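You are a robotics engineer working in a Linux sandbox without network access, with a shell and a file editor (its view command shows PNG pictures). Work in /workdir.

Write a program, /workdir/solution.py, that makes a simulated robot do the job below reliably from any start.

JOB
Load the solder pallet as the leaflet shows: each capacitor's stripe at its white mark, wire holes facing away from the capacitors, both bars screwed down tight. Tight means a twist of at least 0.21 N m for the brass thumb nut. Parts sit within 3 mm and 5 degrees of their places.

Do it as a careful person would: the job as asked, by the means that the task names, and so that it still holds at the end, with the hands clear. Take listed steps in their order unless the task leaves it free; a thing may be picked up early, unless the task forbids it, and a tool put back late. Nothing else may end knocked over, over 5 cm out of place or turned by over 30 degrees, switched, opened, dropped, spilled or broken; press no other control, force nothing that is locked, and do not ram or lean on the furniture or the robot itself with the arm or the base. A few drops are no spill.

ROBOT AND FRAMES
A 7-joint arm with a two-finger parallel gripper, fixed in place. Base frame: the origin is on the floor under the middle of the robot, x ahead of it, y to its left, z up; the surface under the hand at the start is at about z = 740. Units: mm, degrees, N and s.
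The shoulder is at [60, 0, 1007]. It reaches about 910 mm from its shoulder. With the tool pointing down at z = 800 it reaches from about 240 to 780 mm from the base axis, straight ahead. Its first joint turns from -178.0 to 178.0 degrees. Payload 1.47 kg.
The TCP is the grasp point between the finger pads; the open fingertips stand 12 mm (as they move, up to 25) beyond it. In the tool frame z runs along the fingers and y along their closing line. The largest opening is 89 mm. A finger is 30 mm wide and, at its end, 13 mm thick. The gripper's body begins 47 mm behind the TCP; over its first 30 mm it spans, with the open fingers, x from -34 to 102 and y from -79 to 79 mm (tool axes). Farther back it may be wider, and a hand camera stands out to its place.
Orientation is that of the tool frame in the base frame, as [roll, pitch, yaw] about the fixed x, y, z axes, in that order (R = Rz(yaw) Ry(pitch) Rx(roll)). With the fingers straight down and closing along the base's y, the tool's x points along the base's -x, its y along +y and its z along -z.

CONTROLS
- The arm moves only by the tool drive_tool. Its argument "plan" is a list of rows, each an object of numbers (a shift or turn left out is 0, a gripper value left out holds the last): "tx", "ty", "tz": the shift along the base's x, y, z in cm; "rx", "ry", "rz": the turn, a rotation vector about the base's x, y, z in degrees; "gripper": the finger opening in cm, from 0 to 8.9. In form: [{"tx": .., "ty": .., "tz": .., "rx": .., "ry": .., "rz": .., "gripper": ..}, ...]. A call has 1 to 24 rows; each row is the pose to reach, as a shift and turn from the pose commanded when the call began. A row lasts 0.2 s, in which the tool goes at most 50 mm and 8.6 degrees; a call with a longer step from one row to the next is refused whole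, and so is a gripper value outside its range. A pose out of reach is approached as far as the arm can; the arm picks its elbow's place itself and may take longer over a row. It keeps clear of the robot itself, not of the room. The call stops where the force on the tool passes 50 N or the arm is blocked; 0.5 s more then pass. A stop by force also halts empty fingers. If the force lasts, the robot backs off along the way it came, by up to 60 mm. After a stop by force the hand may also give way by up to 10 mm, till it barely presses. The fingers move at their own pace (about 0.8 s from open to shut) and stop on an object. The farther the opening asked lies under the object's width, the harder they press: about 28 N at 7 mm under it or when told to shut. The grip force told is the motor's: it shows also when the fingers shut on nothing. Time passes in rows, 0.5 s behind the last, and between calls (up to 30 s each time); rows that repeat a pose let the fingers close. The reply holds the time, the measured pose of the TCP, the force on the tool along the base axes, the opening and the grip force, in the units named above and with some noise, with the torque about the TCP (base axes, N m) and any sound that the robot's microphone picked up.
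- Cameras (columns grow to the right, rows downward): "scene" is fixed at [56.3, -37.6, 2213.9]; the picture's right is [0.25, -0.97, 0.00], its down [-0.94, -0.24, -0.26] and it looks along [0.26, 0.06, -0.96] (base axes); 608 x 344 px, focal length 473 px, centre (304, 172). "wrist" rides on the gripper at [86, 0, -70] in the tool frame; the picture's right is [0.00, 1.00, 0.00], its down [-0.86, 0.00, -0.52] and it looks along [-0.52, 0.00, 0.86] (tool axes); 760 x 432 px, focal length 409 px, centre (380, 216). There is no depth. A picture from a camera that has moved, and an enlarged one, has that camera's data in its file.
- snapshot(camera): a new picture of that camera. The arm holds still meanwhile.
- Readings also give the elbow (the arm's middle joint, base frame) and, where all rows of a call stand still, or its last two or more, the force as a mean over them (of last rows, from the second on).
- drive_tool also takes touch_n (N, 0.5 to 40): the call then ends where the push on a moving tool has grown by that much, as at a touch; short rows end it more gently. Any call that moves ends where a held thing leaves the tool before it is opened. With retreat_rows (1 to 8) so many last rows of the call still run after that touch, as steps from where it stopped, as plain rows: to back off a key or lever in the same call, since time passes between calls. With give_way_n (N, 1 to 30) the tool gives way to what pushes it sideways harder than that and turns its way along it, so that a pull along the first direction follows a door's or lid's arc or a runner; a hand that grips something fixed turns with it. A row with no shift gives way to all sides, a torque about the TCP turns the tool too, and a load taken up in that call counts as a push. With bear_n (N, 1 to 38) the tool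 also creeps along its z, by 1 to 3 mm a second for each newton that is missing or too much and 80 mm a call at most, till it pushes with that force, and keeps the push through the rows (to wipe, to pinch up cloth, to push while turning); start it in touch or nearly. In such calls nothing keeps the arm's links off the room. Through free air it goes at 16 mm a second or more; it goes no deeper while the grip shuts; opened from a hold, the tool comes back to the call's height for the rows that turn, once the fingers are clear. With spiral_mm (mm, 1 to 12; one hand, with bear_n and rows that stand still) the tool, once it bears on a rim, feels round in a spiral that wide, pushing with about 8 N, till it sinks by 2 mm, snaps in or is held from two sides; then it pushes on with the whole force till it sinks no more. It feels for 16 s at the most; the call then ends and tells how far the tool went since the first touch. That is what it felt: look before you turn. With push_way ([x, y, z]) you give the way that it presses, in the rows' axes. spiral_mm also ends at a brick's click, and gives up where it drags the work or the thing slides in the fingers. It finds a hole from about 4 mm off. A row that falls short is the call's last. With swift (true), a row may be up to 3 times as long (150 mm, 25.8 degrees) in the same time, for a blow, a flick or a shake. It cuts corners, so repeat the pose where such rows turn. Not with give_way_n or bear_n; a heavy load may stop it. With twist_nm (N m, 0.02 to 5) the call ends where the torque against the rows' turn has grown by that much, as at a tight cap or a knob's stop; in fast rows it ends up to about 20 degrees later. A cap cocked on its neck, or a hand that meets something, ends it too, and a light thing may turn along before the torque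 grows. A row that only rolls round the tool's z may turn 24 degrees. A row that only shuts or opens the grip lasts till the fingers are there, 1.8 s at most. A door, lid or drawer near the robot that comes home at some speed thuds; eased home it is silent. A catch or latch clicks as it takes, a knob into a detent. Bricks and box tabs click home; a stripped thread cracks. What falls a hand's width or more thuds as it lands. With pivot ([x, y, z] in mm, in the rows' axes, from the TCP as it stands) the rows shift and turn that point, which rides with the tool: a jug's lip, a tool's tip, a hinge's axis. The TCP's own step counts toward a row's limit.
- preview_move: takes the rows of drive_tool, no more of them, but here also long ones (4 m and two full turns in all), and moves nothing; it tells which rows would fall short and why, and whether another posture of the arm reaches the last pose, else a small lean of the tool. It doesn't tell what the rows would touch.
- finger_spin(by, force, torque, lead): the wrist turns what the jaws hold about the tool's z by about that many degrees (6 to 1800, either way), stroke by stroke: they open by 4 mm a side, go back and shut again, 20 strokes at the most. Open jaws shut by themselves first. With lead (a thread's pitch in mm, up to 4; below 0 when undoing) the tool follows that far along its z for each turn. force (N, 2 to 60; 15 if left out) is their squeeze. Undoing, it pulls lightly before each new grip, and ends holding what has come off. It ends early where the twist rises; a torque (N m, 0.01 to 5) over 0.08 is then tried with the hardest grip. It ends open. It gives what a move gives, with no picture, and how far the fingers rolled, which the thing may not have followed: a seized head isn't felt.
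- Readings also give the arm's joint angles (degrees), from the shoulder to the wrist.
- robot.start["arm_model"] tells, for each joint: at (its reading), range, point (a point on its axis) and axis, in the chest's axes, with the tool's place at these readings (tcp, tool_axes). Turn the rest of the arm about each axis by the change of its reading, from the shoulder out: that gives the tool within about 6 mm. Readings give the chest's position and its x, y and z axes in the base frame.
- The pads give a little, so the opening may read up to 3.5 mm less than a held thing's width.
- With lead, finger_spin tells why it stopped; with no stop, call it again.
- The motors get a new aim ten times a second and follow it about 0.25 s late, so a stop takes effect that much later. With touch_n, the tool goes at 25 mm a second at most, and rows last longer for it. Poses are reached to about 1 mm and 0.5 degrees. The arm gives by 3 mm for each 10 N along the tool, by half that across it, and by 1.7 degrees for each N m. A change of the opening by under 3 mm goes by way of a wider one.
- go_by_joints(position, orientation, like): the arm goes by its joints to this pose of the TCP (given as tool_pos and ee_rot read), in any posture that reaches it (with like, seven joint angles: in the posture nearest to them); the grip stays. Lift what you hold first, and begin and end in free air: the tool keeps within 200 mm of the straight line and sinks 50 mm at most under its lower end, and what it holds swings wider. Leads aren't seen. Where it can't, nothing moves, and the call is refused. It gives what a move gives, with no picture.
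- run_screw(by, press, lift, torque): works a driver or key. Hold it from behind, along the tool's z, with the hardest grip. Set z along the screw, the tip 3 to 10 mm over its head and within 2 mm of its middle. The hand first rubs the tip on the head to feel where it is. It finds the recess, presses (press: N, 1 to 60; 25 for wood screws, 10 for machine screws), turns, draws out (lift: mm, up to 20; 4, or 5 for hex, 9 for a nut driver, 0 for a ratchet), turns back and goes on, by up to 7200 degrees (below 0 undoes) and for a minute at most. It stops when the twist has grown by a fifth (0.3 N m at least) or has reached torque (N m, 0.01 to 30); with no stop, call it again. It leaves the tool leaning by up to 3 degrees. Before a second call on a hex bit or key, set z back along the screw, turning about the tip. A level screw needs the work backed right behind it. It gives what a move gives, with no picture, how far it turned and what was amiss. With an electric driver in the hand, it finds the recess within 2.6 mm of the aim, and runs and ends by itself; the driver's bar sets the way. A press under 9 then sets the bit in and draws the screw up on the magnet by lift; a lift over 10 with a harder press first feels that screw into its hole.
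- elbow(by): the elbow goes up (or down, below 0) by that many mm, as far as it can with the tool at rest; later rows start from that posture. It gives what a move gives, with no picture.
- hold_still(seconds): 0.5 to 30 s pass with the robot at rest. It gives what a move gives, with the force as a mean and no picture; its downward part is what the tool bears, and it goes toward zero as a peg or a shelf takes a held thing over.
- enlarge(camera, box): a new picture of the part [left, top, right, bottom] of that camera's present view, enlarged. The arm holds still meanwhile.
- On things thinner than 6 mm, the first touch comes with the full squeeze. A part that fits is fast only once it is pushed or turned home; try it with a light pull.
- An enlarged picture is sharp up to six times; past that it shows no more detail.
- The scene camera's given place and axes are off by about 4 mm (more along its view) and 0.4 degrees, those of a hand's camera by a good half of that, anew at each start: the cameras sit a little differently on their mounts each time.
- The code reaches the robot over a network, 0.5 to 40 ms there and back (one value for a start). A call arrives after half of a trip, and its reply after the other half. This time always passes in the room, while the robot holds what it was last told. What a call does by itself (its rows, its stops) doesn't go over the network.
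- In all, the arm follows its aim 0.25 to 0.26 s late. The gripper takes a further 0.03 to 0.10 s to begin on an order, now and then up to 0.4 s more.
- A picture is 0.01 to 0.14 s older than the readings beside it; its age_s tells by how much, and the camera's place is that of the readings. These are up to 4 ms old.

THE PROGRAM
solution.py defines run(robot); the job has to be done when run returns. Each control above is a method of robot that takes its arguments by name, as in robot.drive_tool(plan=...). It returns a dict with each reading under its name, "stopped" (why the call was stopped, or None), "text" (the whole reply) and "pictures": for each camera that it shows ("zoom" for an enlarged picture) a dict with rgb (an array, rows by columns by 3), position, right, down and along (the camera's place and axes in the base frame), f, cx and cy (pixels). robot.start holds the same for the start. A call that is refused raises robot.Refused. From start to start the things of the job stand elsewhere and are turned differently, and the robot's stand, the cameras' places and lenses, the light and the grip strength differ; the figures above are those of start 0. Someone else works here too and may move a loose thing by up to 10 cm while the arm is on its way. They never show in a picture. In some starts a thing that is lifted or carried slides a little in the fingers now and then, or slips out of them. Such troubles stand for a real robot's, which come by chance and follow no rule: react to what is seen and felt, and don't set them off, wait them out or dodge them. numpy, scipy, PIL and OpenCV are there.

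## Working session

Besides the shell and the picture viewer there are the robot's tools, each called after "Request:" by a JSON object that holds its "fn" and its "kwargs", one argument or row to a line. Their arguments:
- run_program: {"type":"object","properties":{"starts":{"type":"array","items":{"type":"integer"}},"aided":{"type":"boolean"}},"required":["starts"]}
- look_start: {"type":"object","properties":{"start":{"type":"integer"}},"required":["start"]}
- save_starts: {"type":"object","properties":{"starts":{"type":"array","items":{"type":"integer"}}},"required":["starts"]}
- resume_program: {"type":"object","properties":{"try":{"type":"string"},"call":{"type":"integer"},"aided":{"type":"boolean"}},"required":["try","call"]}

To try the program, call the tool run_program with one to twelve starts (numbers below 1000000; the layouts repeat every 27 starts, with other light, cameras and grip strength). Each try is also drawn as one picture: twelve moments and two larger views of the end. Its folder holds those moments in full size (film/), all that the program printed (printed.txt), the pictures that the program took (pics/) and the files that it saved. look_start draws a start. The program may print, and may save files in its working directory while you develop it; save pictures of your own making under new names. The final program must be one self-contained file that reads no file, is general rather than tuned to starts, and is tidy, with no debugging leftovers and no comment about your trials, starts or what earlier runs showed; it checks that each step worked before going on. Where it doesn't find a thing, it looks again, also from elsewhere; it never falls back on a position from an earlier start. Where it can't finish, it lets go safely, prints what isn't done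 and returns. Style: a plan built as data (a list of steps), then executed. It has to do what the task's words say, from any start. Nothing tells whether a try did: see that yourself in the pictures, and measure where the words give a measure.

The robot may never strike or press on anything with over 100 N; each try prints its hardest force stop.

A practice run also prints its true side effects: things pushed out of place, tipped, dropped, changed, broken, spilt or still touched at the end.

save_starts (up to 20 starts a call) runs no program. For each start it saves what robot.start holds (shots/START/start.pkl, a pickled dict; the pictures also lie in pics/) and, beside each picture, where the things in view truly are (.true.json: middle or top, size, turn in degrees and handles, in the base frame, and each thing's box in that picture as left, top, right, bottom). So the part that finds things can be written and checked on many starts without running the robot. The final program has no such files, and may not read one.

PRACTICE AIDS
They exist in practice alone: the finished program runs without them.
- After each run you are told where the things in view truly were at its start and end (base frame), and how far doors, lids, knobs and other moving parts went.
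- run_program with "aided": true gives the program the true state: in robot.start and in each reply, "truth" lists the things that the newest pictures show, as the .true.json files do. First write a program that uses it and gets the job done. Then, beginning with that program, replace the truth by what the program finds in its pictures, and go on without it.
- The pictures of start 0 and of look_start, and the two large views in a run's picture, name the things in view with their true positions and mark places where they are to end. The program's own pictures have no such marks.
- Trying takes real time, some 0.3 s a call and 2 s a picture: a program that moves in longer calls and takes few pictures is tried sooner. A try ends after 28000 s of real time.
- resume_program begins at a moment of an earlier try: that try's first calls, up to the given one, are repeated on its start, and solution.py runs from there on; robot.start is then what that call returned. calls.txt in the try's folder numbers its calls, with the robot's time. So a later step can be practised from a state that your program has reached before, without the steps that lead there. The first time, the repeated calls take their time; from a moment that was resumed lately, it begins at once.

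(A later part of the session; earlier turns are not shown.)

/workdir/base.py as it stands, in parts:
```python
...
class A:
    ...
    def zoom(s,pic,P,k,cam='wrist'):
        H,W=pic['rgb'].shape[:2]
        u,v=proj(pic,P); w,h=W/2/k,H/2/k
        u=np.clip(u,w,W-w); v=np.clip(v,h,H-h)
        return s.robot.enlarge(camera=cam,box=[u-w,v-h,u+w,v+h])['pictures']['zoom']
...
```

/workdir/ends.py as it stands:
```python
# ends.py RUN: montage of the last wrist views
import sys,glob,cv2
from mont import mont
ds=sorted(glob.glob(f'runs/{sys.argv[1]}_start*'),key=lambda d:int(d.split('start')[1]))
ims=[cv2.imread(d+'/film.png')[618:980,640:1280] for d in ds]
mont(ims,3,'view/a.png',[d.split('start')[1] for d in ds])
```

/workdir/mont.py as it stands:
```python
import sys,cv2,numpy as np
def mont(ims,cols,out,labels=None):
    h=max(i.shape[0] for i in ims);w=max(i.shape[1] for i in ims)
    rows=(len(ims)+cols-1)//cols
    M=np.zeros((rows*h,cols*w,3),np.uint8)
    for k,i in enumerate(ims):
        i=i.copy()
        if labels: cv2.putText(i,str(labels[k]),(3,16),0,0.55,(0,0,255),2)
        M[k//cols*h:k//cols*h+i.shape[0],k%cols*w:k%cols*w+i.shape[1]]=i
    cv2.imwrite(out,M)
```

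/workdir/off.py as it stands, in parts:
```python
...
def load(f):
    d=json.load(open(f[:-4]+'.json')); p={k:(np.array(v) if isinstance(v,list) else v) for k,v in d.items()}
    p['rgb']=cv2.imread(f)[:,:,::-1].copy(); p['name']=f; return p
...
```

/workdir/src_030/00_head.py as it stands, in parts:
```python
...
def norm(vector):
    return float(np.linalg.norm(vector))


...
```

Request:
{"fn": "run_program", "kwargs": {
  "starts": [218,220,221,222,223,224,225,226,227,228,229,230]
}}

```text
start 218: the program ran to its end; ended at 1569 s after 775 calls; force stops 0; side effects: none; picture: runs/031_start218/film.png
truly, at the start (base frame, mm): small circuit board middle [427.0, -498.0, 753.0], turned -104.0 degrees; small circuit board middle [551.0, -259.0, 753.0], turned -93.0 degrees; small circuit board middle [431.0, -293.0, 753.0], turned -89.0 degrees; small circuit board middle [772.0, -338.0, 753.0], turned -175.0 degrees; blue power relay middle [708.0, 123.0, 755.0], turned 44.0 degrees; blue power relay middle [575.0, 195.0, 767.0], turned 131.0 degrees; black power relay middle [449.0, 407.0, 755.0], turned 121.0 degrees; black power relay middle [593.0, 406.0, 755.0], turned 35.0 degrees; capacitor middle [741.0, 335.0, 755.0], turned -46.0 degrees; capacitor middle [631.0, 265.0, 767.0], turned 97.0 degrees; capacitor middle [529.0, 281.0, 767.0], turned 83.0 degrees; capacitor middle [448.0, 259.0, 767.0], turned -55.0 degrees; terminal block middle [750.0, 224.0, 750.0], turned 127.0 degrees; terminal block middle [439.0, 142.0, 750.0], turned -180.0 degrees; terminal block middle [677.0, 260.0, 762.0], turned 174.0 degrees; terminal block middle [783.0, 342.0, 750.0], turned -61.0 degrees
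truly, at the end (base frame, mm): small circuit board middle [471.0, -99.0, 764.0], turned -90.0 degrees; small circuit board middle [583.0, 39.0, 764.0], turned -90.0 degrees; small circuit board middle [583.0, -99.0, 764.0], turned -90.0 degrees; small circuit board middle [471.0, 39.0, 764.0], turned -90.0 degrees; blue power relay middle [583.0, -61.0, 768.0], turned -90.0 degrees; blue power relay middle [583.0, 77.0, 768.0], turned -90.0 degrees; black power relay middle [471.0, -61.0, 768.0], turned -90.0 degrees; black power relay middle [471.0, 77.0, 768.0], turned -90.0 degrees; capacitor middle [489.0, -138.0, 768.0], turned -91.0 degrees; capacitor middle [490.0, 1.0, 768.0], turned -90.0 degrees; capacitor middle [601.0, -138.0, 768.0], turned -89.0 degrees; capacitor middle [600.0, 0.0, 768.0], turned -91.0 degrees; terminal block middle [446.0, 0.0, 763.0], turned -90.0 degrees; terminal block middle [558.0, 0.0, 763.0], turned -90.0 degrees; terminal block middle [558.0, -139.0, 763.0], turned -90.0 degrees; terminal block middle [446.0, -138.0, 763.0], turned -90.0 degrees

start 220: the program ran to its end; ended at 1277 s after 631 calls; force stops 0; side effects: none; picture: runs/031_start220/film.png
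truly, at the start (base frame, mm): small circuit board middle [411.0, -403.0, 753.0], turned 79.0 degrees; small circuit board middle [720.0, -482.0, 753.0], turned 94.0 degrees; small circuit board middle [540.0, -414.0, 753.0], turned -81.0 degrees; small circuit board middle [532.0, -261.0, 753.0], turned -87.0 degrees; blue power relay middle [586.0, 394.0, 755.0], turned -169.0 degrees; blue power relay middle [485.0, 424.0, 755.0], turned 169.0 degrees; black power relay middle [381.0, 309.0, 755.0], turned 4.0 degrees; black power relay middle [701.0, 409.0, 755.0], turned -175.0 degrees; capacitor middle [700.0, 227.0, 767.0], turned -31.0 degrees; capacitor middle [592.0, 177.0, 767.0], turned -129.0 degrees; capacitor middle [574.0, 235.0, 767.0], turned -174.0 degrees; capacitor middle [514.0, 177.0, 767.0], turned -1.0 degrees; terminal block middle [395.0, 174.0, 750.0], turned -11.0 degrees; terminal block middle [488.0, 310.0, 762.0], turned 120.0 degrees; terminal block middle [654.0, 397.0, 750.0], turned 56.0 degrees; terminal block middle [477.0, 184.0, 762.0], turned 11.0 degrees
truly, at the end (base frame, mm): small circuit board middle [583.0, -99.0, 764.0], turned -90.0 degrees; small circuit board middle [471.0, 39.0, 764.0], turned -90.0 degrees; small circuit board middle [471.0, -99.0, 764.0], turned -90.0 degrees; small circuit board middle [583.0, 39.0, 764.0], turned -90.0 degrees; blue power relay middle [583.0, 77.0, 768.0], turned 90.0 degrees; blue power relay middle [583.0, -61.0, 768.0], turned -90.0 degrees; black power relay middle [472.0, 77.0, 768.0], turned -90.0 degrees; black power relay middle [471.0, -61.0, 768.0], turned 90.0 degrees; capacitor middle [489.0, -139.0, 768.0], turned -91.0 degrees; capacitor middle [601.0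, -138.0, 768.0], turned -90.0 degrees; capacitor middle [488.0, 0.0, 768.0], turned -90.0 degrees; capacitor middle [602.0, 0.0, 768.0], turned -90.0 degrees; terminal block middle [559.0, -138.0, 763.0], turned -90.0 degrees; terminal block middle [446.0, 0.0, 763.0], turned -90.0 degrees; terminal block middle [446.0, -138.0, 763.0], turned -90.0 degrees; terminal block middle [559.0, 0.0, 763.0], turned -91.0 degrees

start 221: the program ran to its end; ended at 1339 s after 637 calls; force stops 0; side effects: none; picture: runs/031_start221/film.png
truly, at the start (base frame, mm): small circuit board middle [369.0, -529.0, 753.0], turned 77.0 degrees; small circuit board middle [382.0, -331.0, 753.0], turned -95.0 degrees; small circuit board middle [505.0, -479.0, 753.0], turned -94.0 degrees; small circuit board middle [496.0, -328.0, 753.0], turned -93.0 degrees; blue power relay middle [605.0, 360.0, 755.0], turned -114.0 degrees; blue power relay middle [733.0, 292.0, 755.0], turned -17.0 degrees; black power relay middle [432.0, 346.0, 755.0], turned 163.0 degrees; black power relay middle [708.0, 220.0, 755.0], turned 84.0 degrees; capacitor middle [597.0, 201.0, 767.0], turned -70.0 degrees; capacitor middle [543.0, 131.0, 767.0], turned -94.0 degrees; capacitor middle [439.0, 122.0, 767.0], turned -48.0 degrees; capacitor middle [329.0, 110.0, 755.0], turned 122.0 degrees; terminal block middle [341.0, 321.0, 750.0], turned 37.0 degrees; terminal block middle [386.0, 191.0, 762.0], turned 165.0 degrees; terminal block middle [649.0, 61.0, 750.0], turned 34.0 degrees; terminal block middle [384.0, 150.0, 762.0], turned -21.0 degrees
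truly, at the end (base frame, mm): small circuit board middle [420.0, -149.0, 764.0], turned -90.0 degrees; small circuit board middle [533.0, -148.0, 764.0], turned -90.0 degrees; small circuit board middle [420.0, -11.0, 764.0], turned -90.0 degrees; small circuit board middle [533.0, -10.0, 764.0], turned -90.0 degrees; blue power relay middle [534.0, -110.0, 768.0], turned 90.0 degrees; blue power relay middle [533.0, 27.0, 768.0], turned 90.0 degrees; black power relay middle [420.0, -111.0, 768.0], turned -90.0 degrees; black power relay middle [420.0, 28.0, 768.0], turned -90.0 degrees; capacitor middle [438.0, -188.0, 768.0], turned -90.0 degrees; capacitor middle [551.0, -187.0, 768.0], turned -90.0 degrees; capacitor middle [551.0, -49.0, 768.0], turned -90.0 degrees; capacitor middle [438.0, -49.0, 768.0], turned -90.0 degrees; terminal block middle [395.0, -188.0, 763.0], turned -90.0 degrees; terminal block middle [395.0, -49.0, 763.0], turned -90.0 degrees; terminal block middle [509.0, -49.0, 763.0], turned -90.0 degrees; terminal block middle [509.0, -187.0, 763.0], turned -90.0 degrees

start 222: the program ran to its end; ended at 1626 s after 799 calls; force stops 0; side effects: none; picture: runs/031_start222/film.png
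truly, at the start (base frame, mm): small circuit board middle [328.0, -293.0, 753.0], turned -85.0 degrees; small circuit board middle [330.0, -113.0, 753.0], turned -86.0 degrees; small circuit board middle [443.0, -278.0, 753.0], turned -101.0 degrees; small circuit board middle [443.0, -124.0, 753.0], turned -83.0 degrees; blue power relay middle [267.0, 462.0, 755.0], turned -34.0 degrees; blue power relay middle [616.0, 574.0, 755.0], turned 103.0 degrees; black power relay middle [337.0, 554.0, 755.0], turned -87.0 degrees; black power relay middle [673.0, 514.0, 755.0], turned 119.0 degrees; capacitor middle [574.0, 383.0, 767.0], turned -60.0 degrees; capacitor middle [481.0, 397.0, 767.0], turned -125.0 degrees; capacitor middle [420.0, 397.0, 767.0], turned -30.0 degrees; capacitor middle [325.0, 400.0, 767.0], turned -115.0 degrees; terminal block middle [261.0, 524.0, 750.0], turned -67.0 degrees; terminal block middle [532.0, 337.0, 762.0], turned 132.0 degrees; terminal block middle [664.0, 126.0, 750.0], turned -169.0 degrees; terminal block middle [687.0, 421.0, 750.0], turned -125.0 degrees
truly, at the end (base frame, mm): small circuit board middle [371.0, 51.0, 764.0], turned -90.0 degrees; small circuit board middle [483.0, 51.0, 764.0], turned -90.0 degrees; small circuit board middle [371.0, 190.0, 764.0], turned -90.0 degrees; small circuit board middle [483.0, 190.0, 764.0], turned -90.0 degrees; blue power relay middle [483.0, 228.0, 768.0], turned 90.0 degrees; blue power relay middle [483.0, 89.0, 768.0], turned -90.0 degrees; black power relay middle [371.0, 228.0, 768.0], turned 90.0 degrees; black power relay middle [372.0, 88.0, 768.0], turned -90.0 degrees; capacitor middle [389.0, 11.0, 768.0], turned -90.0 degrees; capacitor middle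 [501.0, 13.0, 768.0], turned -90.0 degrees; capacitor middle [502.0, 151.0, 768.0], turned -91.0 degrees; capacitor middle [389.0, 150.0, 768.0], turned -90.0 degrees; terminal block middle [347.0, 11.0, 763.0], turned -90.0 degrees; terminal block middle [458.0, 12.0, 763.0], turned -90.0 degrees; terminal block middle [458.0, 151.0, 763.0], turned -90.0 degrees; terminal block middle [346.0, 150.0, 763.0], turned -90.0 degrees

start 223: the program ran to its end; ended at 1318 s after 655 calls; force stops 0; side effects: none; picture: runs/031_start223/film.png
truly, at the start (base frame, mm): small circuit board middle [319.0, -483.0, 753.0], turned 93.0 degrees; small circuit board middle [323.0, -330.0, 753.0], turned -112.0 degrees; small circuit board middle [435.0, -602.0, 753.0], turned 102.0 degrees; small circuit board middle [453.0, -354.0, 753.0], turned -104.0 degrees; blue power relay middle [267.0, 57.0, 755.0], turned -177.0 degrees; blue power relay middle [536.0, 376.0, 755.0], turned 50.0 degrees; black power relay middle [381.0, 347.0, 755.0], turned -81.0 degrees; black power relay middle [663.0, 223.0, 755.0], turned 157.0 degrees; capacitor middle [573.0, 129.0, 767.0], turned 141.0 degrees; capacitor middle [492.0, 211.0, 767.0], turned -125.0 degrees; capacitor middle [418.0, 193.0, 767.0], turned 104.0 degrees; terminal block middle [503.0, 271.0, 762.0], turned -68.0 degrees; terminal block middle [363.0, 207.0, 762.0], turned 107.0 degrees; terminal block middle [655.0, 14.0, 750.0], turned -179.0 degrees; terminal block middle [485.0, 130.0, 762.0], turned 99.0 degrees; hold-down bar middle [637.0, -462.0, 746.0], turned -173.0 degrees
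truly, at the end (base frame, mm): small circuit board middle [371.0, -10.0, 764.0], turned -90.0 degrees; small circuit board middle [483.0, -11.0, 764.0], turned -90.0 degrees; small circuit board middle [371.0, -148.0, 764.0], turned -90.0 degrees; small circuit board middle [483.0, -149.0, 764.0], turned -90.0 degrees; blue power relay middle [483.0, 27.0, 768.0], turned 90.0 degrees; blue power relay middle [483.0, -111.0, 768.0], turned -90.0 degrees; black power relay middle [372.0, -110.0, 768.0], turned 90.0 degrees; black power relay middle [372.0, 28.0, 768.0], turned -90.0 degrees; capacitor middle [501.0, -51.0, 768.0], turned -91.0 degrees; capacitor middle [390.0, -50.0, 768.0], turned -90.0 degrees; capacitor middle [502.0, -188.0, 768.0], turned -91.0 degrees; capacitor middle [390.0, -187.0, 768.0], turned -91.0 degrees; terminal block middle [347.0, -187.0, 763.0], turned -90.0 degrees; terminal block middle [346.0, -49.0, 763.0], turned -90.0 degrees; terminal block middle [459.0, -189.0, 763.0], turned -90.0 degrees; terminal block middle [458.0, -51.0, 763.0], turned -90.0 degrees

start 224: the program ran to its end; ended at 1434 s after 734 calls; force stops 0; side effects: none; picture: runs/031_start224/film.png
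truly, at the start (base frame, mm): small circuit board middle [427.0, -483.0, 753.0], turned -112.0 degrees; small circuit board middle [424.0, -301.0, 753.0], turned -92.0 degrees; small circuit board middle [557.0, -442.0, 753.0], turned -96.0 degrees; small circuit board middle [533.0, -277.0, 753.0], turned -91.0 degrees; blue power relay middle [510.0, 431.0, 755.0], turned -20.0 degrees; blue power relay middle [391.0, 407.0, 755.0], turned -6.0 degrees; black power relay middle [497.0, 332.0, 767.0], turned 180.0 degrees; black power relay middle [776.0, 367.0, 755.0], turned 90.0 degrees; capacitor middle [717.0, 138.0, 755.0], turned 36.0 degrees; capacitor middle [604.0, 239.0, 767.0], turned -68.0 degrees; capacitor middle [525.0, 248.0, 767.0], turned -99.0 degrees; capacitor middle [448.0, 183.0, 767.0], turned 113.0 degrees; terminal block middle [684.0, 263.0, 762.0], turned 114.0 degrees; terminal block middle [688.0, 180.0, 762.0], turned 28.0 degrees; terminal block middle [568.0, 408.0, 750.0], turned -103.0 degrees; terminal block middle [707.0, -39.0, 750.0], turned 119.0 degrees
truly, at the end (base frame, mm): small circuit board middle [470.0, -98.0, 764.0], turned -90.0 degrees; small circuit board middle [583.0, -99.0, 764.0], turned -90.0 degrees; small circuit board middle [471.0, 39.0, 764.0], turned -90.0 degrees; small circuit board middle [583.0, 39.0, 764.0], turned -90.0 degrees; blue power relay middle [583.0, -61.0, 768.0], turned -90.0 degrees; blue power relay middle [583.0, 76.0, 768.0], turned 90.0 degrees; black power relay middle [471.0, 77.0, 768.0], turned 90.0 degrees; black power relay middle [470.0, -61.0, 768.0], turned -90.0 degrees; capacitor middle [602.0, -138.0, 768.0], turned -90.0 degrees; capacitor middle [488.0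, -137.0, 768.0], turned -90.0 degrees; capacitor middle [489.0, 0.0, 768.0], turned -90.0 degrees; capacitor middle [600.0, -1.0, 768.0], turned -91.0 degrees; terminal block middle [446.0, 1.0, 763.0], turned -90.0 degrees; terminal block middle [559.0, -138.0, 763.0], turned -90.0 degrees; terminal block middle [445.0, -137.0, 763.0], turned -90.0 degrees; terminal block middle [558.0, 0.0, 763.0], turned -90.0 degrees

start 225: the program ran to its end; ended at 1449 s after 725 calls; force stops 0; side effects: none; picture: runs/031_start225/film.png
truly, at the start (base frame, mm): small circuit board middle [431.0, -399.0, 753.0], turned -86.0 degrees; small circuit board middle [432.0, -242.0, 753.0], turned -93.0 degrees; small circuit board middle [533.0, -362.0, 753.0], turned -90.0 degrees; small circuit board middle [540.0, -217.0, 753.0], turned -93.0 degrees; blue power relay middle [440.0, 384.0, 767.0], turned -180.0 degrees; blue power relay middle [673.0, 391.0, 767.0], turned 85.0 degrees; black power relay middle [635.0, 451.0, 755.0], turned -116.0 degrees; black power relay middle [486.0, 477.0, 755.0], turned -23.0 degrees; capacitor middle [683.0, 171.0, 755.0], turned 30.0 degrees; capacitor middle [592.0, 311.0, 767.0], turned -125.0 degrees; capacitor middle [551.0, 298.0, 767.0], turned 2.0 degrees; capacitor middle [443.0, 294.0, 767.0], turned 96.0 degrees; terminal block middle [605.0, 237.0, 762.0], turned -134.0 degrees; terminal block middle [714.0, 442.0, 750.0], turned -30.0 degrees; terminal block middle [787.0, 275.0, 750.0], turned 129.0 degrees; terminal block middle [398.0, 445.0, 750.0], turned 66.0 degrees
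truly, at the end (base frame, mm): small circuit board middle [471.0, -49.0, 764.0], turned -90.0 degrees; small circuit board middle [583.0, -48.0, 764.0], turned -90.0 degrees; small circuit board middle [471.0, 89.0, 764.0], turned -90.0 degrees; small circuit board middle [583.0, 89.0, 764.0], turned -90.0 degrees; blue power relay middle [583.0, 127.0, 768.0], turned -90.0 degrees; blue power relay middle [584.0, -10.0, 768.0], turned -90.0 degrees; black power relay middle [471.0, 128.0, 768.0], turned 90.0 degrees; black power relay middle [471.0, -11.0, 768.0], turned -91.0 degrees; capacitor middle [600.0, 50.0, 768.0], turned -90.0 degrees; capacitor middle [488.0, -89.0, 768.0], turned -91.0 degrees; capacitor middle [601.0, -87.0, 768.0], turned -90.0 degrees; capacitor middle [488.0, 50.0, 768.0], turned -90.0 degrees; terminal block middle [558.0, 51.0, 763.0], turned -91.0 degrees; terminal block middle [445.0, -87.0, 763.0], turned -90.0 degrees; terminal block middle [558.0, -88.0, 763.0], turned -90.0 degrees; terminal block middle [445.0, 51.0, 763.0], turned -90.0 degrees

start 226: the program ran to its end; ended at 1685 s after 779 calls; force stops 0; side effects: none; picture: runs/031_start226/film.png
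truly, at the start (base frame, mm): small circuit board middle [334.0, -287.0, 753.0], turned -89.0 degrees; small circuit board middle [312.0, -117.0, 753.0], turned -88.0 degrees; small circuit board middle [474.0, -288.0, 753.0], turned -80.0 degrees; small circuit board middle [440.0, -125.0, 753.0], turned -103.0 degrees; blue power relay middle [290.0, 551.0, 755.0], turned -98.0 degrees; blue power relay middle [644.0, 304.0, 755.0], turned 84.0 degrees; black power relay middle [418.0, 559.0, 755.0], turned 23.0 degrees; black power relay middle [540.0, 563.0, 755.0], turned -107.0 degrees; capacitor middle [553.0, 411.0, 767.0], turned -70.0 degrees; capacitor middle [492.0, 411.0, 767.0], turned -125.0 degrees; capacitor middle [407.0, 421.0, 767.0], turned 91.0 degrees; capacitor middle [322.0, 424.0, 767.0], turned 122.0 degrees; terminal block middle [281.0, 334.0, 750.0], turned 106.0 degrees; terminal block middle [653.0, 380.0, 750.0], turned 177.0 degrees; terminal block middle [649.0, 136.0, 750.0], turned -143.0 degrees; terminal block middle [275.0, 251.0, 750.0], turned -105.0 degrees
truly, at the end (base frame, mm): small circuit board middle [370.0, 51.0, 764.0], turned -90.0 degrees; small circuit board middle [482.0, 51.0, 764.0], turned -90.0 degrees; small circuit board middle [371.0, 189.0, 764.0], turned -90.0 degrees; small circuit board middle [483.0, 189.0, 764.0], turned -90.0 degrees; blue power relay middle [482.0, 90.0, 768.0], turned 90.0 degrees; blue power relay middle [483.0, 227.0, 768.0], turned -90.0 degrees; black power relay middle [371.0, 227.0, 768.0], turned -90.0 degrees; black power relay middle [370.0, 89.0, 768.0], turned 90.0 degrees; capacitor middle [389.0, 150.0, 768.0], turned -90.0 degrees; capacitor middle [501.0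, 151.0, 768.0], turned -90.0 degrees; capacitor middle [501.0, 13.0, 768.0], turned -90.0 degrees; capacitor middle [389.0, 12.0, 768.0], turned -90.0 degrees; terminal block middle [346.0, 149.0, 763.0], turned -90.0 degrees; terminal block middle [345.0, 12.0, 763.0], turned -90.0 degrees; terminal block middle [458.0, 13.0, 763.0], turned -90.0 degrees; terminal block middle [458.0, 150.0, 763.0], turned -90.0 degrees

start 227: the program ran to its end; ended at 1288 s after 620 calls; force stops 0; side effects: none; picture: runs/031_start227/film.png
truly, at the start (base frame, mm): small circuit board middle [313.0, -507.0, 753.0], turned -76.0 degrees; small circuit board middle [328.0, -303.0, 753.0], turned -100.0 degrees; small circuit board middle [442.0, -422.0, 753.0], turned -94.0 degrees; small circuit board middle [444.0, -271.0, 753.0], turned -80.0 degrees; blue power relay middle [285.0, 398.0, 755.0], turned -115.0 degrees; blue power relay middle [573.0, 397.0, 755.0], turned 85.0 degrees; black power relay middle [353.0, 335.0, 767.0], turned -179.0 degrees; black power relay middle [412.0, 256.0, 767.0], turned -94.0 degrees; capacitor middle [579.0, 134.0, 755.0], turned -87.0 degrees; capacitor middle [534.0, 310.0, 767.0], turned 3.0 degrees; capacitor middle [501.0, 263.0, 767.0], turned -71.0 degrees; capacitor middle [364.0, 199.0, 767.0], turned 127.0 degrees; terminal block middle [264.0, 153.0, 750.0], turned -38.0 degrees; terminal block middle [621.0, 132.0, 750.0], turned -13.0 degrees; terminal block middle [357.0, 415.0, 750.0], turned -47.0 degrees; terminal block middle [671.0, -95.0, 750.0], turned 18.0 degrees
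truly, at the end (base frame, mm): small circuit board middle [371.0, -100.0, 764.0], turned -90.0 degrees; small circuit board middle [483.0, -99.0, 764.0], turned -90.0 degrees; small circuit board middle [371.0, 39.0, 764.0], turned -90.0 degrees; small circuit board middle [483.0, 40.0, 764.0], turned -90.0 degrees; blue power relay middle [483.0, -61.0, 768.0], turned -90.0 degrees; blue power relay middle [482.0, 78.0, 768.0], turned -90.0 degrees; black power relay middle [372.0, -61.0, 768.0], turned -90.0 degrees; black power relay middle [370.0, 77.0, 768.0], turned 90.0 degrees; capacitor middle [501.0, 1.0, 768.0], turned -90.0 degrees; capacitor middle [390.0, -139.0, 768.0], turned -91.0 degrees; capacitor middle [389.0, 0.0, 768.0], turned -91.0 degrees; capacitor middle [501.0, -139.0, 768.0], turned -90.0 degrees; terminal block middle [457.0, 1.0, 763.0], turned -90.0 degrees; terminal block middle [345.0, 1.0, 763.0], turned -90.0 degrees; terminal block middle [347.0, -139.0, 763.0], turned -90.0 degrees; terminal block middle [459.0, -138.0, 763.0], turned -90.0 degrees

start 228: the program ran to its end; ended at 1259 s after 579 calls; force stops 0; side effects: none; picture: runs/031_start228/film.png
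truly, at the start (base frame, mm): small circuit board middle [371.0, -313.0, 753.0], turned -89.0 degrees; small circuit board middle [388.0, -171.0, 753.0], turned -87.0 degrees; small circuit board middle [480.0, -323.0, 753.0], turned -94.0 degrees; small circuit board middle [498.0, -172.0, 753.0], turned -83.0 degrees; blue power relay middle [456.0, 529.0, 755.0], turned 146.0 degrees; blue power relay middle [590.0, 524.0, 755.0], turned 150.0 degrees; black power relay middle [379.0, 508.0, 755.0], turned -20.0 degrees; black power relay middle [627.0, 289.0, 767.0], turned 71.0 degrees; capacitor middle [596.0, 356.0, 767.0], turned 28.0 degrees; capacitor middle [546.0, 358.0, 767.0], turned -126.0 degrees; capacitor middle [458.0, 302.0, 767.0], turned -159.0 degrees; capacitor middle [334.0, 297.0, 755.0], turned 98.0 degrees; terminal block middle [442.0, 420.0, 762.0], turned -152.0 degrees; terminal block middle [699.0, 294.0, 750.0], turned 138.0 degrees; terminal block middle [321.0, 251.0, 750.0], turned -47.0 degrees; terminal block middle [699.0, 191.0, 750.0], turned -74.0 degrees
truly, at the end (base frame, mm): small circuit board middle [421.0, 1.0, 764.0], turned -90.0 degrees; small circuit board middle [533.0, 1.0, 764.0], turned -90.0 degrees; small circuit board middle [421.0, 140.0, 764.0], turned -90.0 degrees; small circuit board middle [532.0, 140.0, 764.0], turned -90.0 degrees; blue power relay middle [532.0, 177.0, 768.0], turned -90.0 degrees; blue power relay middle [533.0, 38.0, 768.0], turned -90.0 degrees; black power relay middle [422.0, 39.0, 768.0], turned 90.0 degrees; black power relay middle [421.0, 178.0, 768.0], turned -91.0 degrees; capacitor middle [440.0, -38.0, 768.0], turned -91.0 degrees; capacitor middle [438.0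, 100.0, 768.0], turned -91.0 degrees; capacitor middle [550.0, 100.0, 768.0], turned -90.0 degrees; capacitor middle [551.0, -38.0, 768.0], turned -90.0 degrees; terminal block middle [397.0, -38.0, 763.0], turned -90.0 degrees; terminal block middle [396.0, 101.0, 763.0], turned -90.0 degrees; terminal block middle [507.0, 101.0, 763.0], turned -90.0 degrees; terminal block middle [508.0, -38.0, 763.0], turned -90.0 degrees

start 229: the program ran to its end; ended at 1245 s after 591 calls; force stops 0; side effects: none; picture: runs/031_start229/film.png
truly, at the start (base frame, mm): small circuit board middle [371.0, -490.0, 753.0], turned 79.0 degrees; small circuit board middle [382.0, -335.0, 753.0], turned -77.0 degrees; small circuit board middle [508.0, -510.0, 753.0], turned -87.0 degrees; small circuit board middle [501.0, -316.0, 753.0], turned -90.0 degrees; blue power relay middle [389.0, 373.0, 755.0], turned 43.0 degrees; blue power relay middle [705.0, 75.0, 755.0], turned -41.0 degrees; black power relay middle [451.0, 284.0, 767.0], turned -180.0 degrees; black power relay middle [510.0, 353.0, 755.0], turned -93.0 degrees; capacitor middle [583.0, 281.0, 767.0], turned -105.0 degrees; capacitor middle [560.0, 209.0, 767.0], turned 12.0 degrees; capacitor middle [510.0, 198.0, 767.0], turned 155.0 degrees; capacitor middle [420.0, 142.0, 767.0], turned -92.0 degrees; terminal block middle [309.0, 206.0, 750.0], turned -85.0 degrees; terminal block middle [686.0, 300.0, 750.0], turned 13.0 degrees; terminal block middle [613.0, 350.0, 750.0], turned -51.0 degrees; terminal block middle [488.0, 153.0, 762.0], turned -72.0 degrees
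truly, at the end (base frame, mm): small circuit board middle [421.0, -11.0, 764.0], turned -90.0 degrees; small circuit board middle [533.0, -150.0, 764.0], turned -90.0 degrees; small circuit board middle [420.0, -149.0, 764.0], turned -90.0 degrees; small circuit board middle [533.0, -12.0, 764.0], turned -90.0 degrees; blue power relay middle [533.0, -112.0, 768.0], turned -90.0 degrees; blue power relay middle [532.0, 26.0, 768.0], turned 90.0 degrees; black power relay middle [421.0, 27.0, 768.0], turned -91.0 degrees; black power relay middle [420.0, -111.0, 768.0], turned 89.0 degrees; capacitor middle [438.0, -188.0, 768.0], turned -90.0 degrees; capacitor middle [438.0, -50.0, 768.0], turned -90.0 degrees; capacitor middle [551.0, -188.0, 768.0], turned -90.0 degrees; capacitor middle [551.0, -51.0, 768.0], turned -90.0 degrees; terminal block middle [508.0, -189.0, 763.0], turned -90.0 degrees; terminal block middle [396.0, -50.0, 763.0], turned -90.0 degrees; terminal block middle [395.0, -188.0, 763.0], turned -90.0 degrees; terminal block middle [508.0, -51.0, 763.0], turned -90.0 degrees

start 230: the program ran to its end; ended at 1318 s after 658 calls; force stops 0; side effects: none; picture: runs/031_start230/film.png
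truly, at the start (base frame, mm): small circuit board middle [419.0, -461.0, 753.0], turned -77.0 degrees; small circuit board middle [422.0, -288.0, 753.0], turned -102.0 degrees; small circuit board middle [536.0, -425.0, 753.0], turned -95.0 degrees; small circuit board middle [543.0, -272.0, 753.0], turned -92.0 degrees; blue power relay middle [463.0, 404.0, 755.0], turned -13.0 degrees; blue power relay middle [365.0, 179.0, 755.0], turned 29.0 degrees; black power relay middle [677.0, 398.0, 755.0], turned 66.0 degrees; black power relay middle [669.0, 332.0, 767.0], turned -180.0 degrees; capacitor middle [614.0, 260.0, 767.0], turned 140.0 degrees; capacitor middle [540.0, 180.0, 767.0], turned -77.0 degrees; capacitor middle [517.0, 259.0, 767.0], turned -30.0 degrees; capacitor middle [456.0, 258.0, 767.0], turned -100.0 degrees; terminal block middle [759.0, 311.0, 750.0], turned 96.0 degrees; terminal block middle [741.0, -70.0, 750.0], turned 159.0 degrees; terminal block middle [690.0, 63.0, 750.0], turned -71.0 degrees; terminal block middle [577.0, 392.0, 750.0], turned 161.0 degrees
truly, at the end (base frame, mm): small circuit board middle [471.0, -99.0, 764.0], turned -90.0 degrees; small circuit board middle [583.0, -99.0, 764.0], turned -90.0 degrees; small circuit board middle [470.0, 39.0, 764.0], turned -90.0 degrees; small circuit board middle [583.0, 39.0, 764.0], turned -90.0 degrees; blue power relay middle [584.0, -62.0, 768.0], turned 90.0 degrees; blue power relay middle [582.0, 77.0, 768.0], turned 91.0 degrees; black power relay middle [471.0, -61.0, 768.0], turned -89.0 degrees; black power relay middle [471.0, 77.0, 768.0], turned 90.0 degrees; capacitor middle [489.0, -138.0, 768.0], turned -90.0 degrees; capacitor middle [601.0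, -1.0, 768.0], turned -90.0 degrees; capacitor middle [602.0, -139.0, 768.0], turned -90.0 degrees; capacitor middle [488.0, 0.0, 768.0], turned -90.0 degrees; terminal block middle [445.0, 0.0, 763.0], turned -90.0 degrees; terminal block middle [559.0, -139.0, 763.0], turned -90.0 degrees; terminal block middle [558.0, 0.0, 763.0], turned -90.0 degrees; terminal block middle [446.0, -137.0, 763.0], turned -90.0 degrees
```

```bash
cd /workdir; wc -c runs/031_*/printed.txt | tail -13; ls runs/031_start218; head -5 runs/031_start218/calls.txt | cut -c1-250; grep -n "finger_spin\|twist" runs/031_start218/calls.txt | cut -c1-250; python ends.py 031
```

```text
0 runs/031_start218/printed.txt
0 runs/031_start220/printed.txt
0 runs/031_start221/printed.txt
0 runs/031_start222/printed.txt
0 runs/031_start223/printed.txt
0 runs/031_start224/printed.txt
0 runs/031_start225/printed.txt
0 runs/031_start226/printed.txt
0 runs/031_start227/printed.txt
0 runs/031_start228/printed.txt
0 runs/031_start229/printed.txt
0 runs/031_start230/printed.txt
0 total
calls.txt
film
film.png
pics
printed.txt
solution.py
1 1.3 s elbow
2 6.6 s drive_tool
3 8.4 s drive_tool
4 8.4 s snapshot
5 15.2 s drive_tool
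684:684 1127.9 s finger_spin
685:685 1187.4 s finger_spin
686:686 1235.5 s finger_spin
703:703 1275.0 s finger_spin
732:732 1373.1 s finger_spin
733:733 1432.6 s finger_spin
734:734 1473.0 s finger_spin
752:752 1530.3 s finger_spin
```

View /workdir/view/a.png

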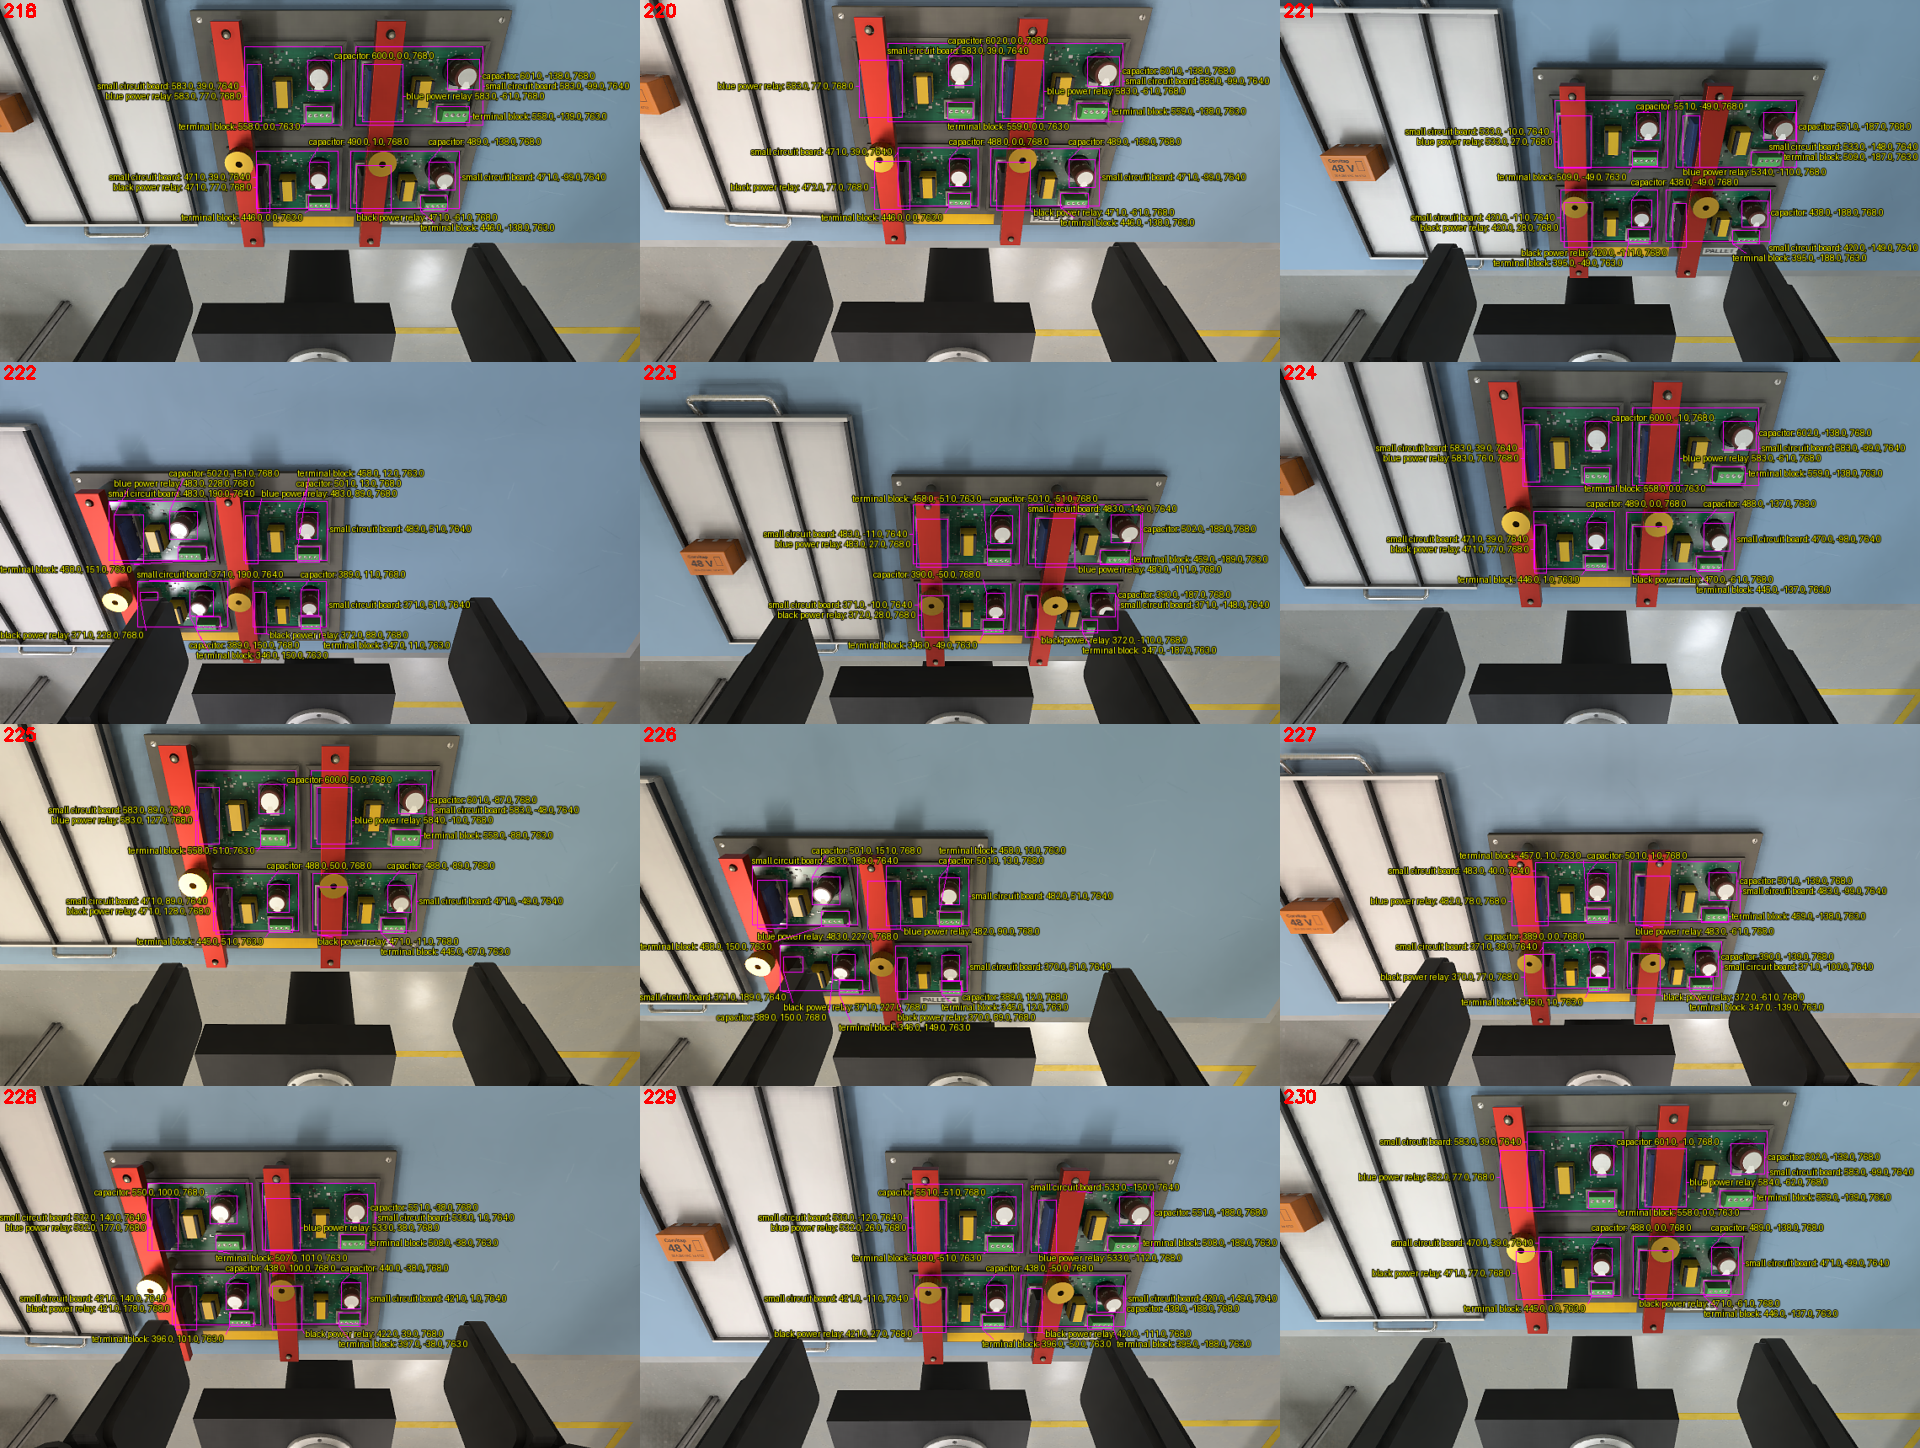

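```bash
cd /workdir && cat > t47.py <<'E'
# last close-ups of each place in a run without a log
import sys,glob,json,cv2,numpy as np
from mont import mont
import re
run=sys.argv[1]; ims=[]; labs=[]
for d in sorted(glob.glob(f'runs/{run}_start*')):
    s=int(d.split('start')[1]); fs=sorted(glob.glob(d+'/pics/*zoom.json'),key=lambda f:int(f.split('/')[-1].split('_')[0]))
    def aim(f,z=772):
        j=json.load(open(f)); h,w=cv2.imread(f[:-5]+'.png').shape[:2]
        r=np.array(j['along'])+np.array(j['right'])*(w/2-j['cx'])/j['f']+np.array(j['down'])*(h/2-j['cy'])/j['f']; p=np.array(j['position'])
        return (p+r*(z-p[2])/r[2])[:2]
    A=np.array([aim(f) for f in fs]); last=A[-8:]
    caps=[]
    # the last eight looks: capacitors, terminals; relays lie 77 mm to the left and 18 nearer than the capacitors
    pts=[c+[-18,77] for c in last[:4]]
    sel=[max(i for i in range(len(fs)) if np.linalg.norm(A[i]-p)<14) for p in pts]+list(range(len(fs)-8,len(fs)))
    for i in sel:
        im=cv2.imread(fs[i][:-5]+'.png'); h,w=im.shape[:2]; m=min(h,w)
        ims.append(cv2.resize(im[(h-m)//2:(h+m)//2,(w-m)//2:(w+m)//2],(150,150),interpolation=cv2.INTER_AREA)); labs.append(str(s) if i==sel[0] else '')
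mont(ims,12,'view/a.png',labs)
E
python t47.py 031
```

```text
(no output)
```

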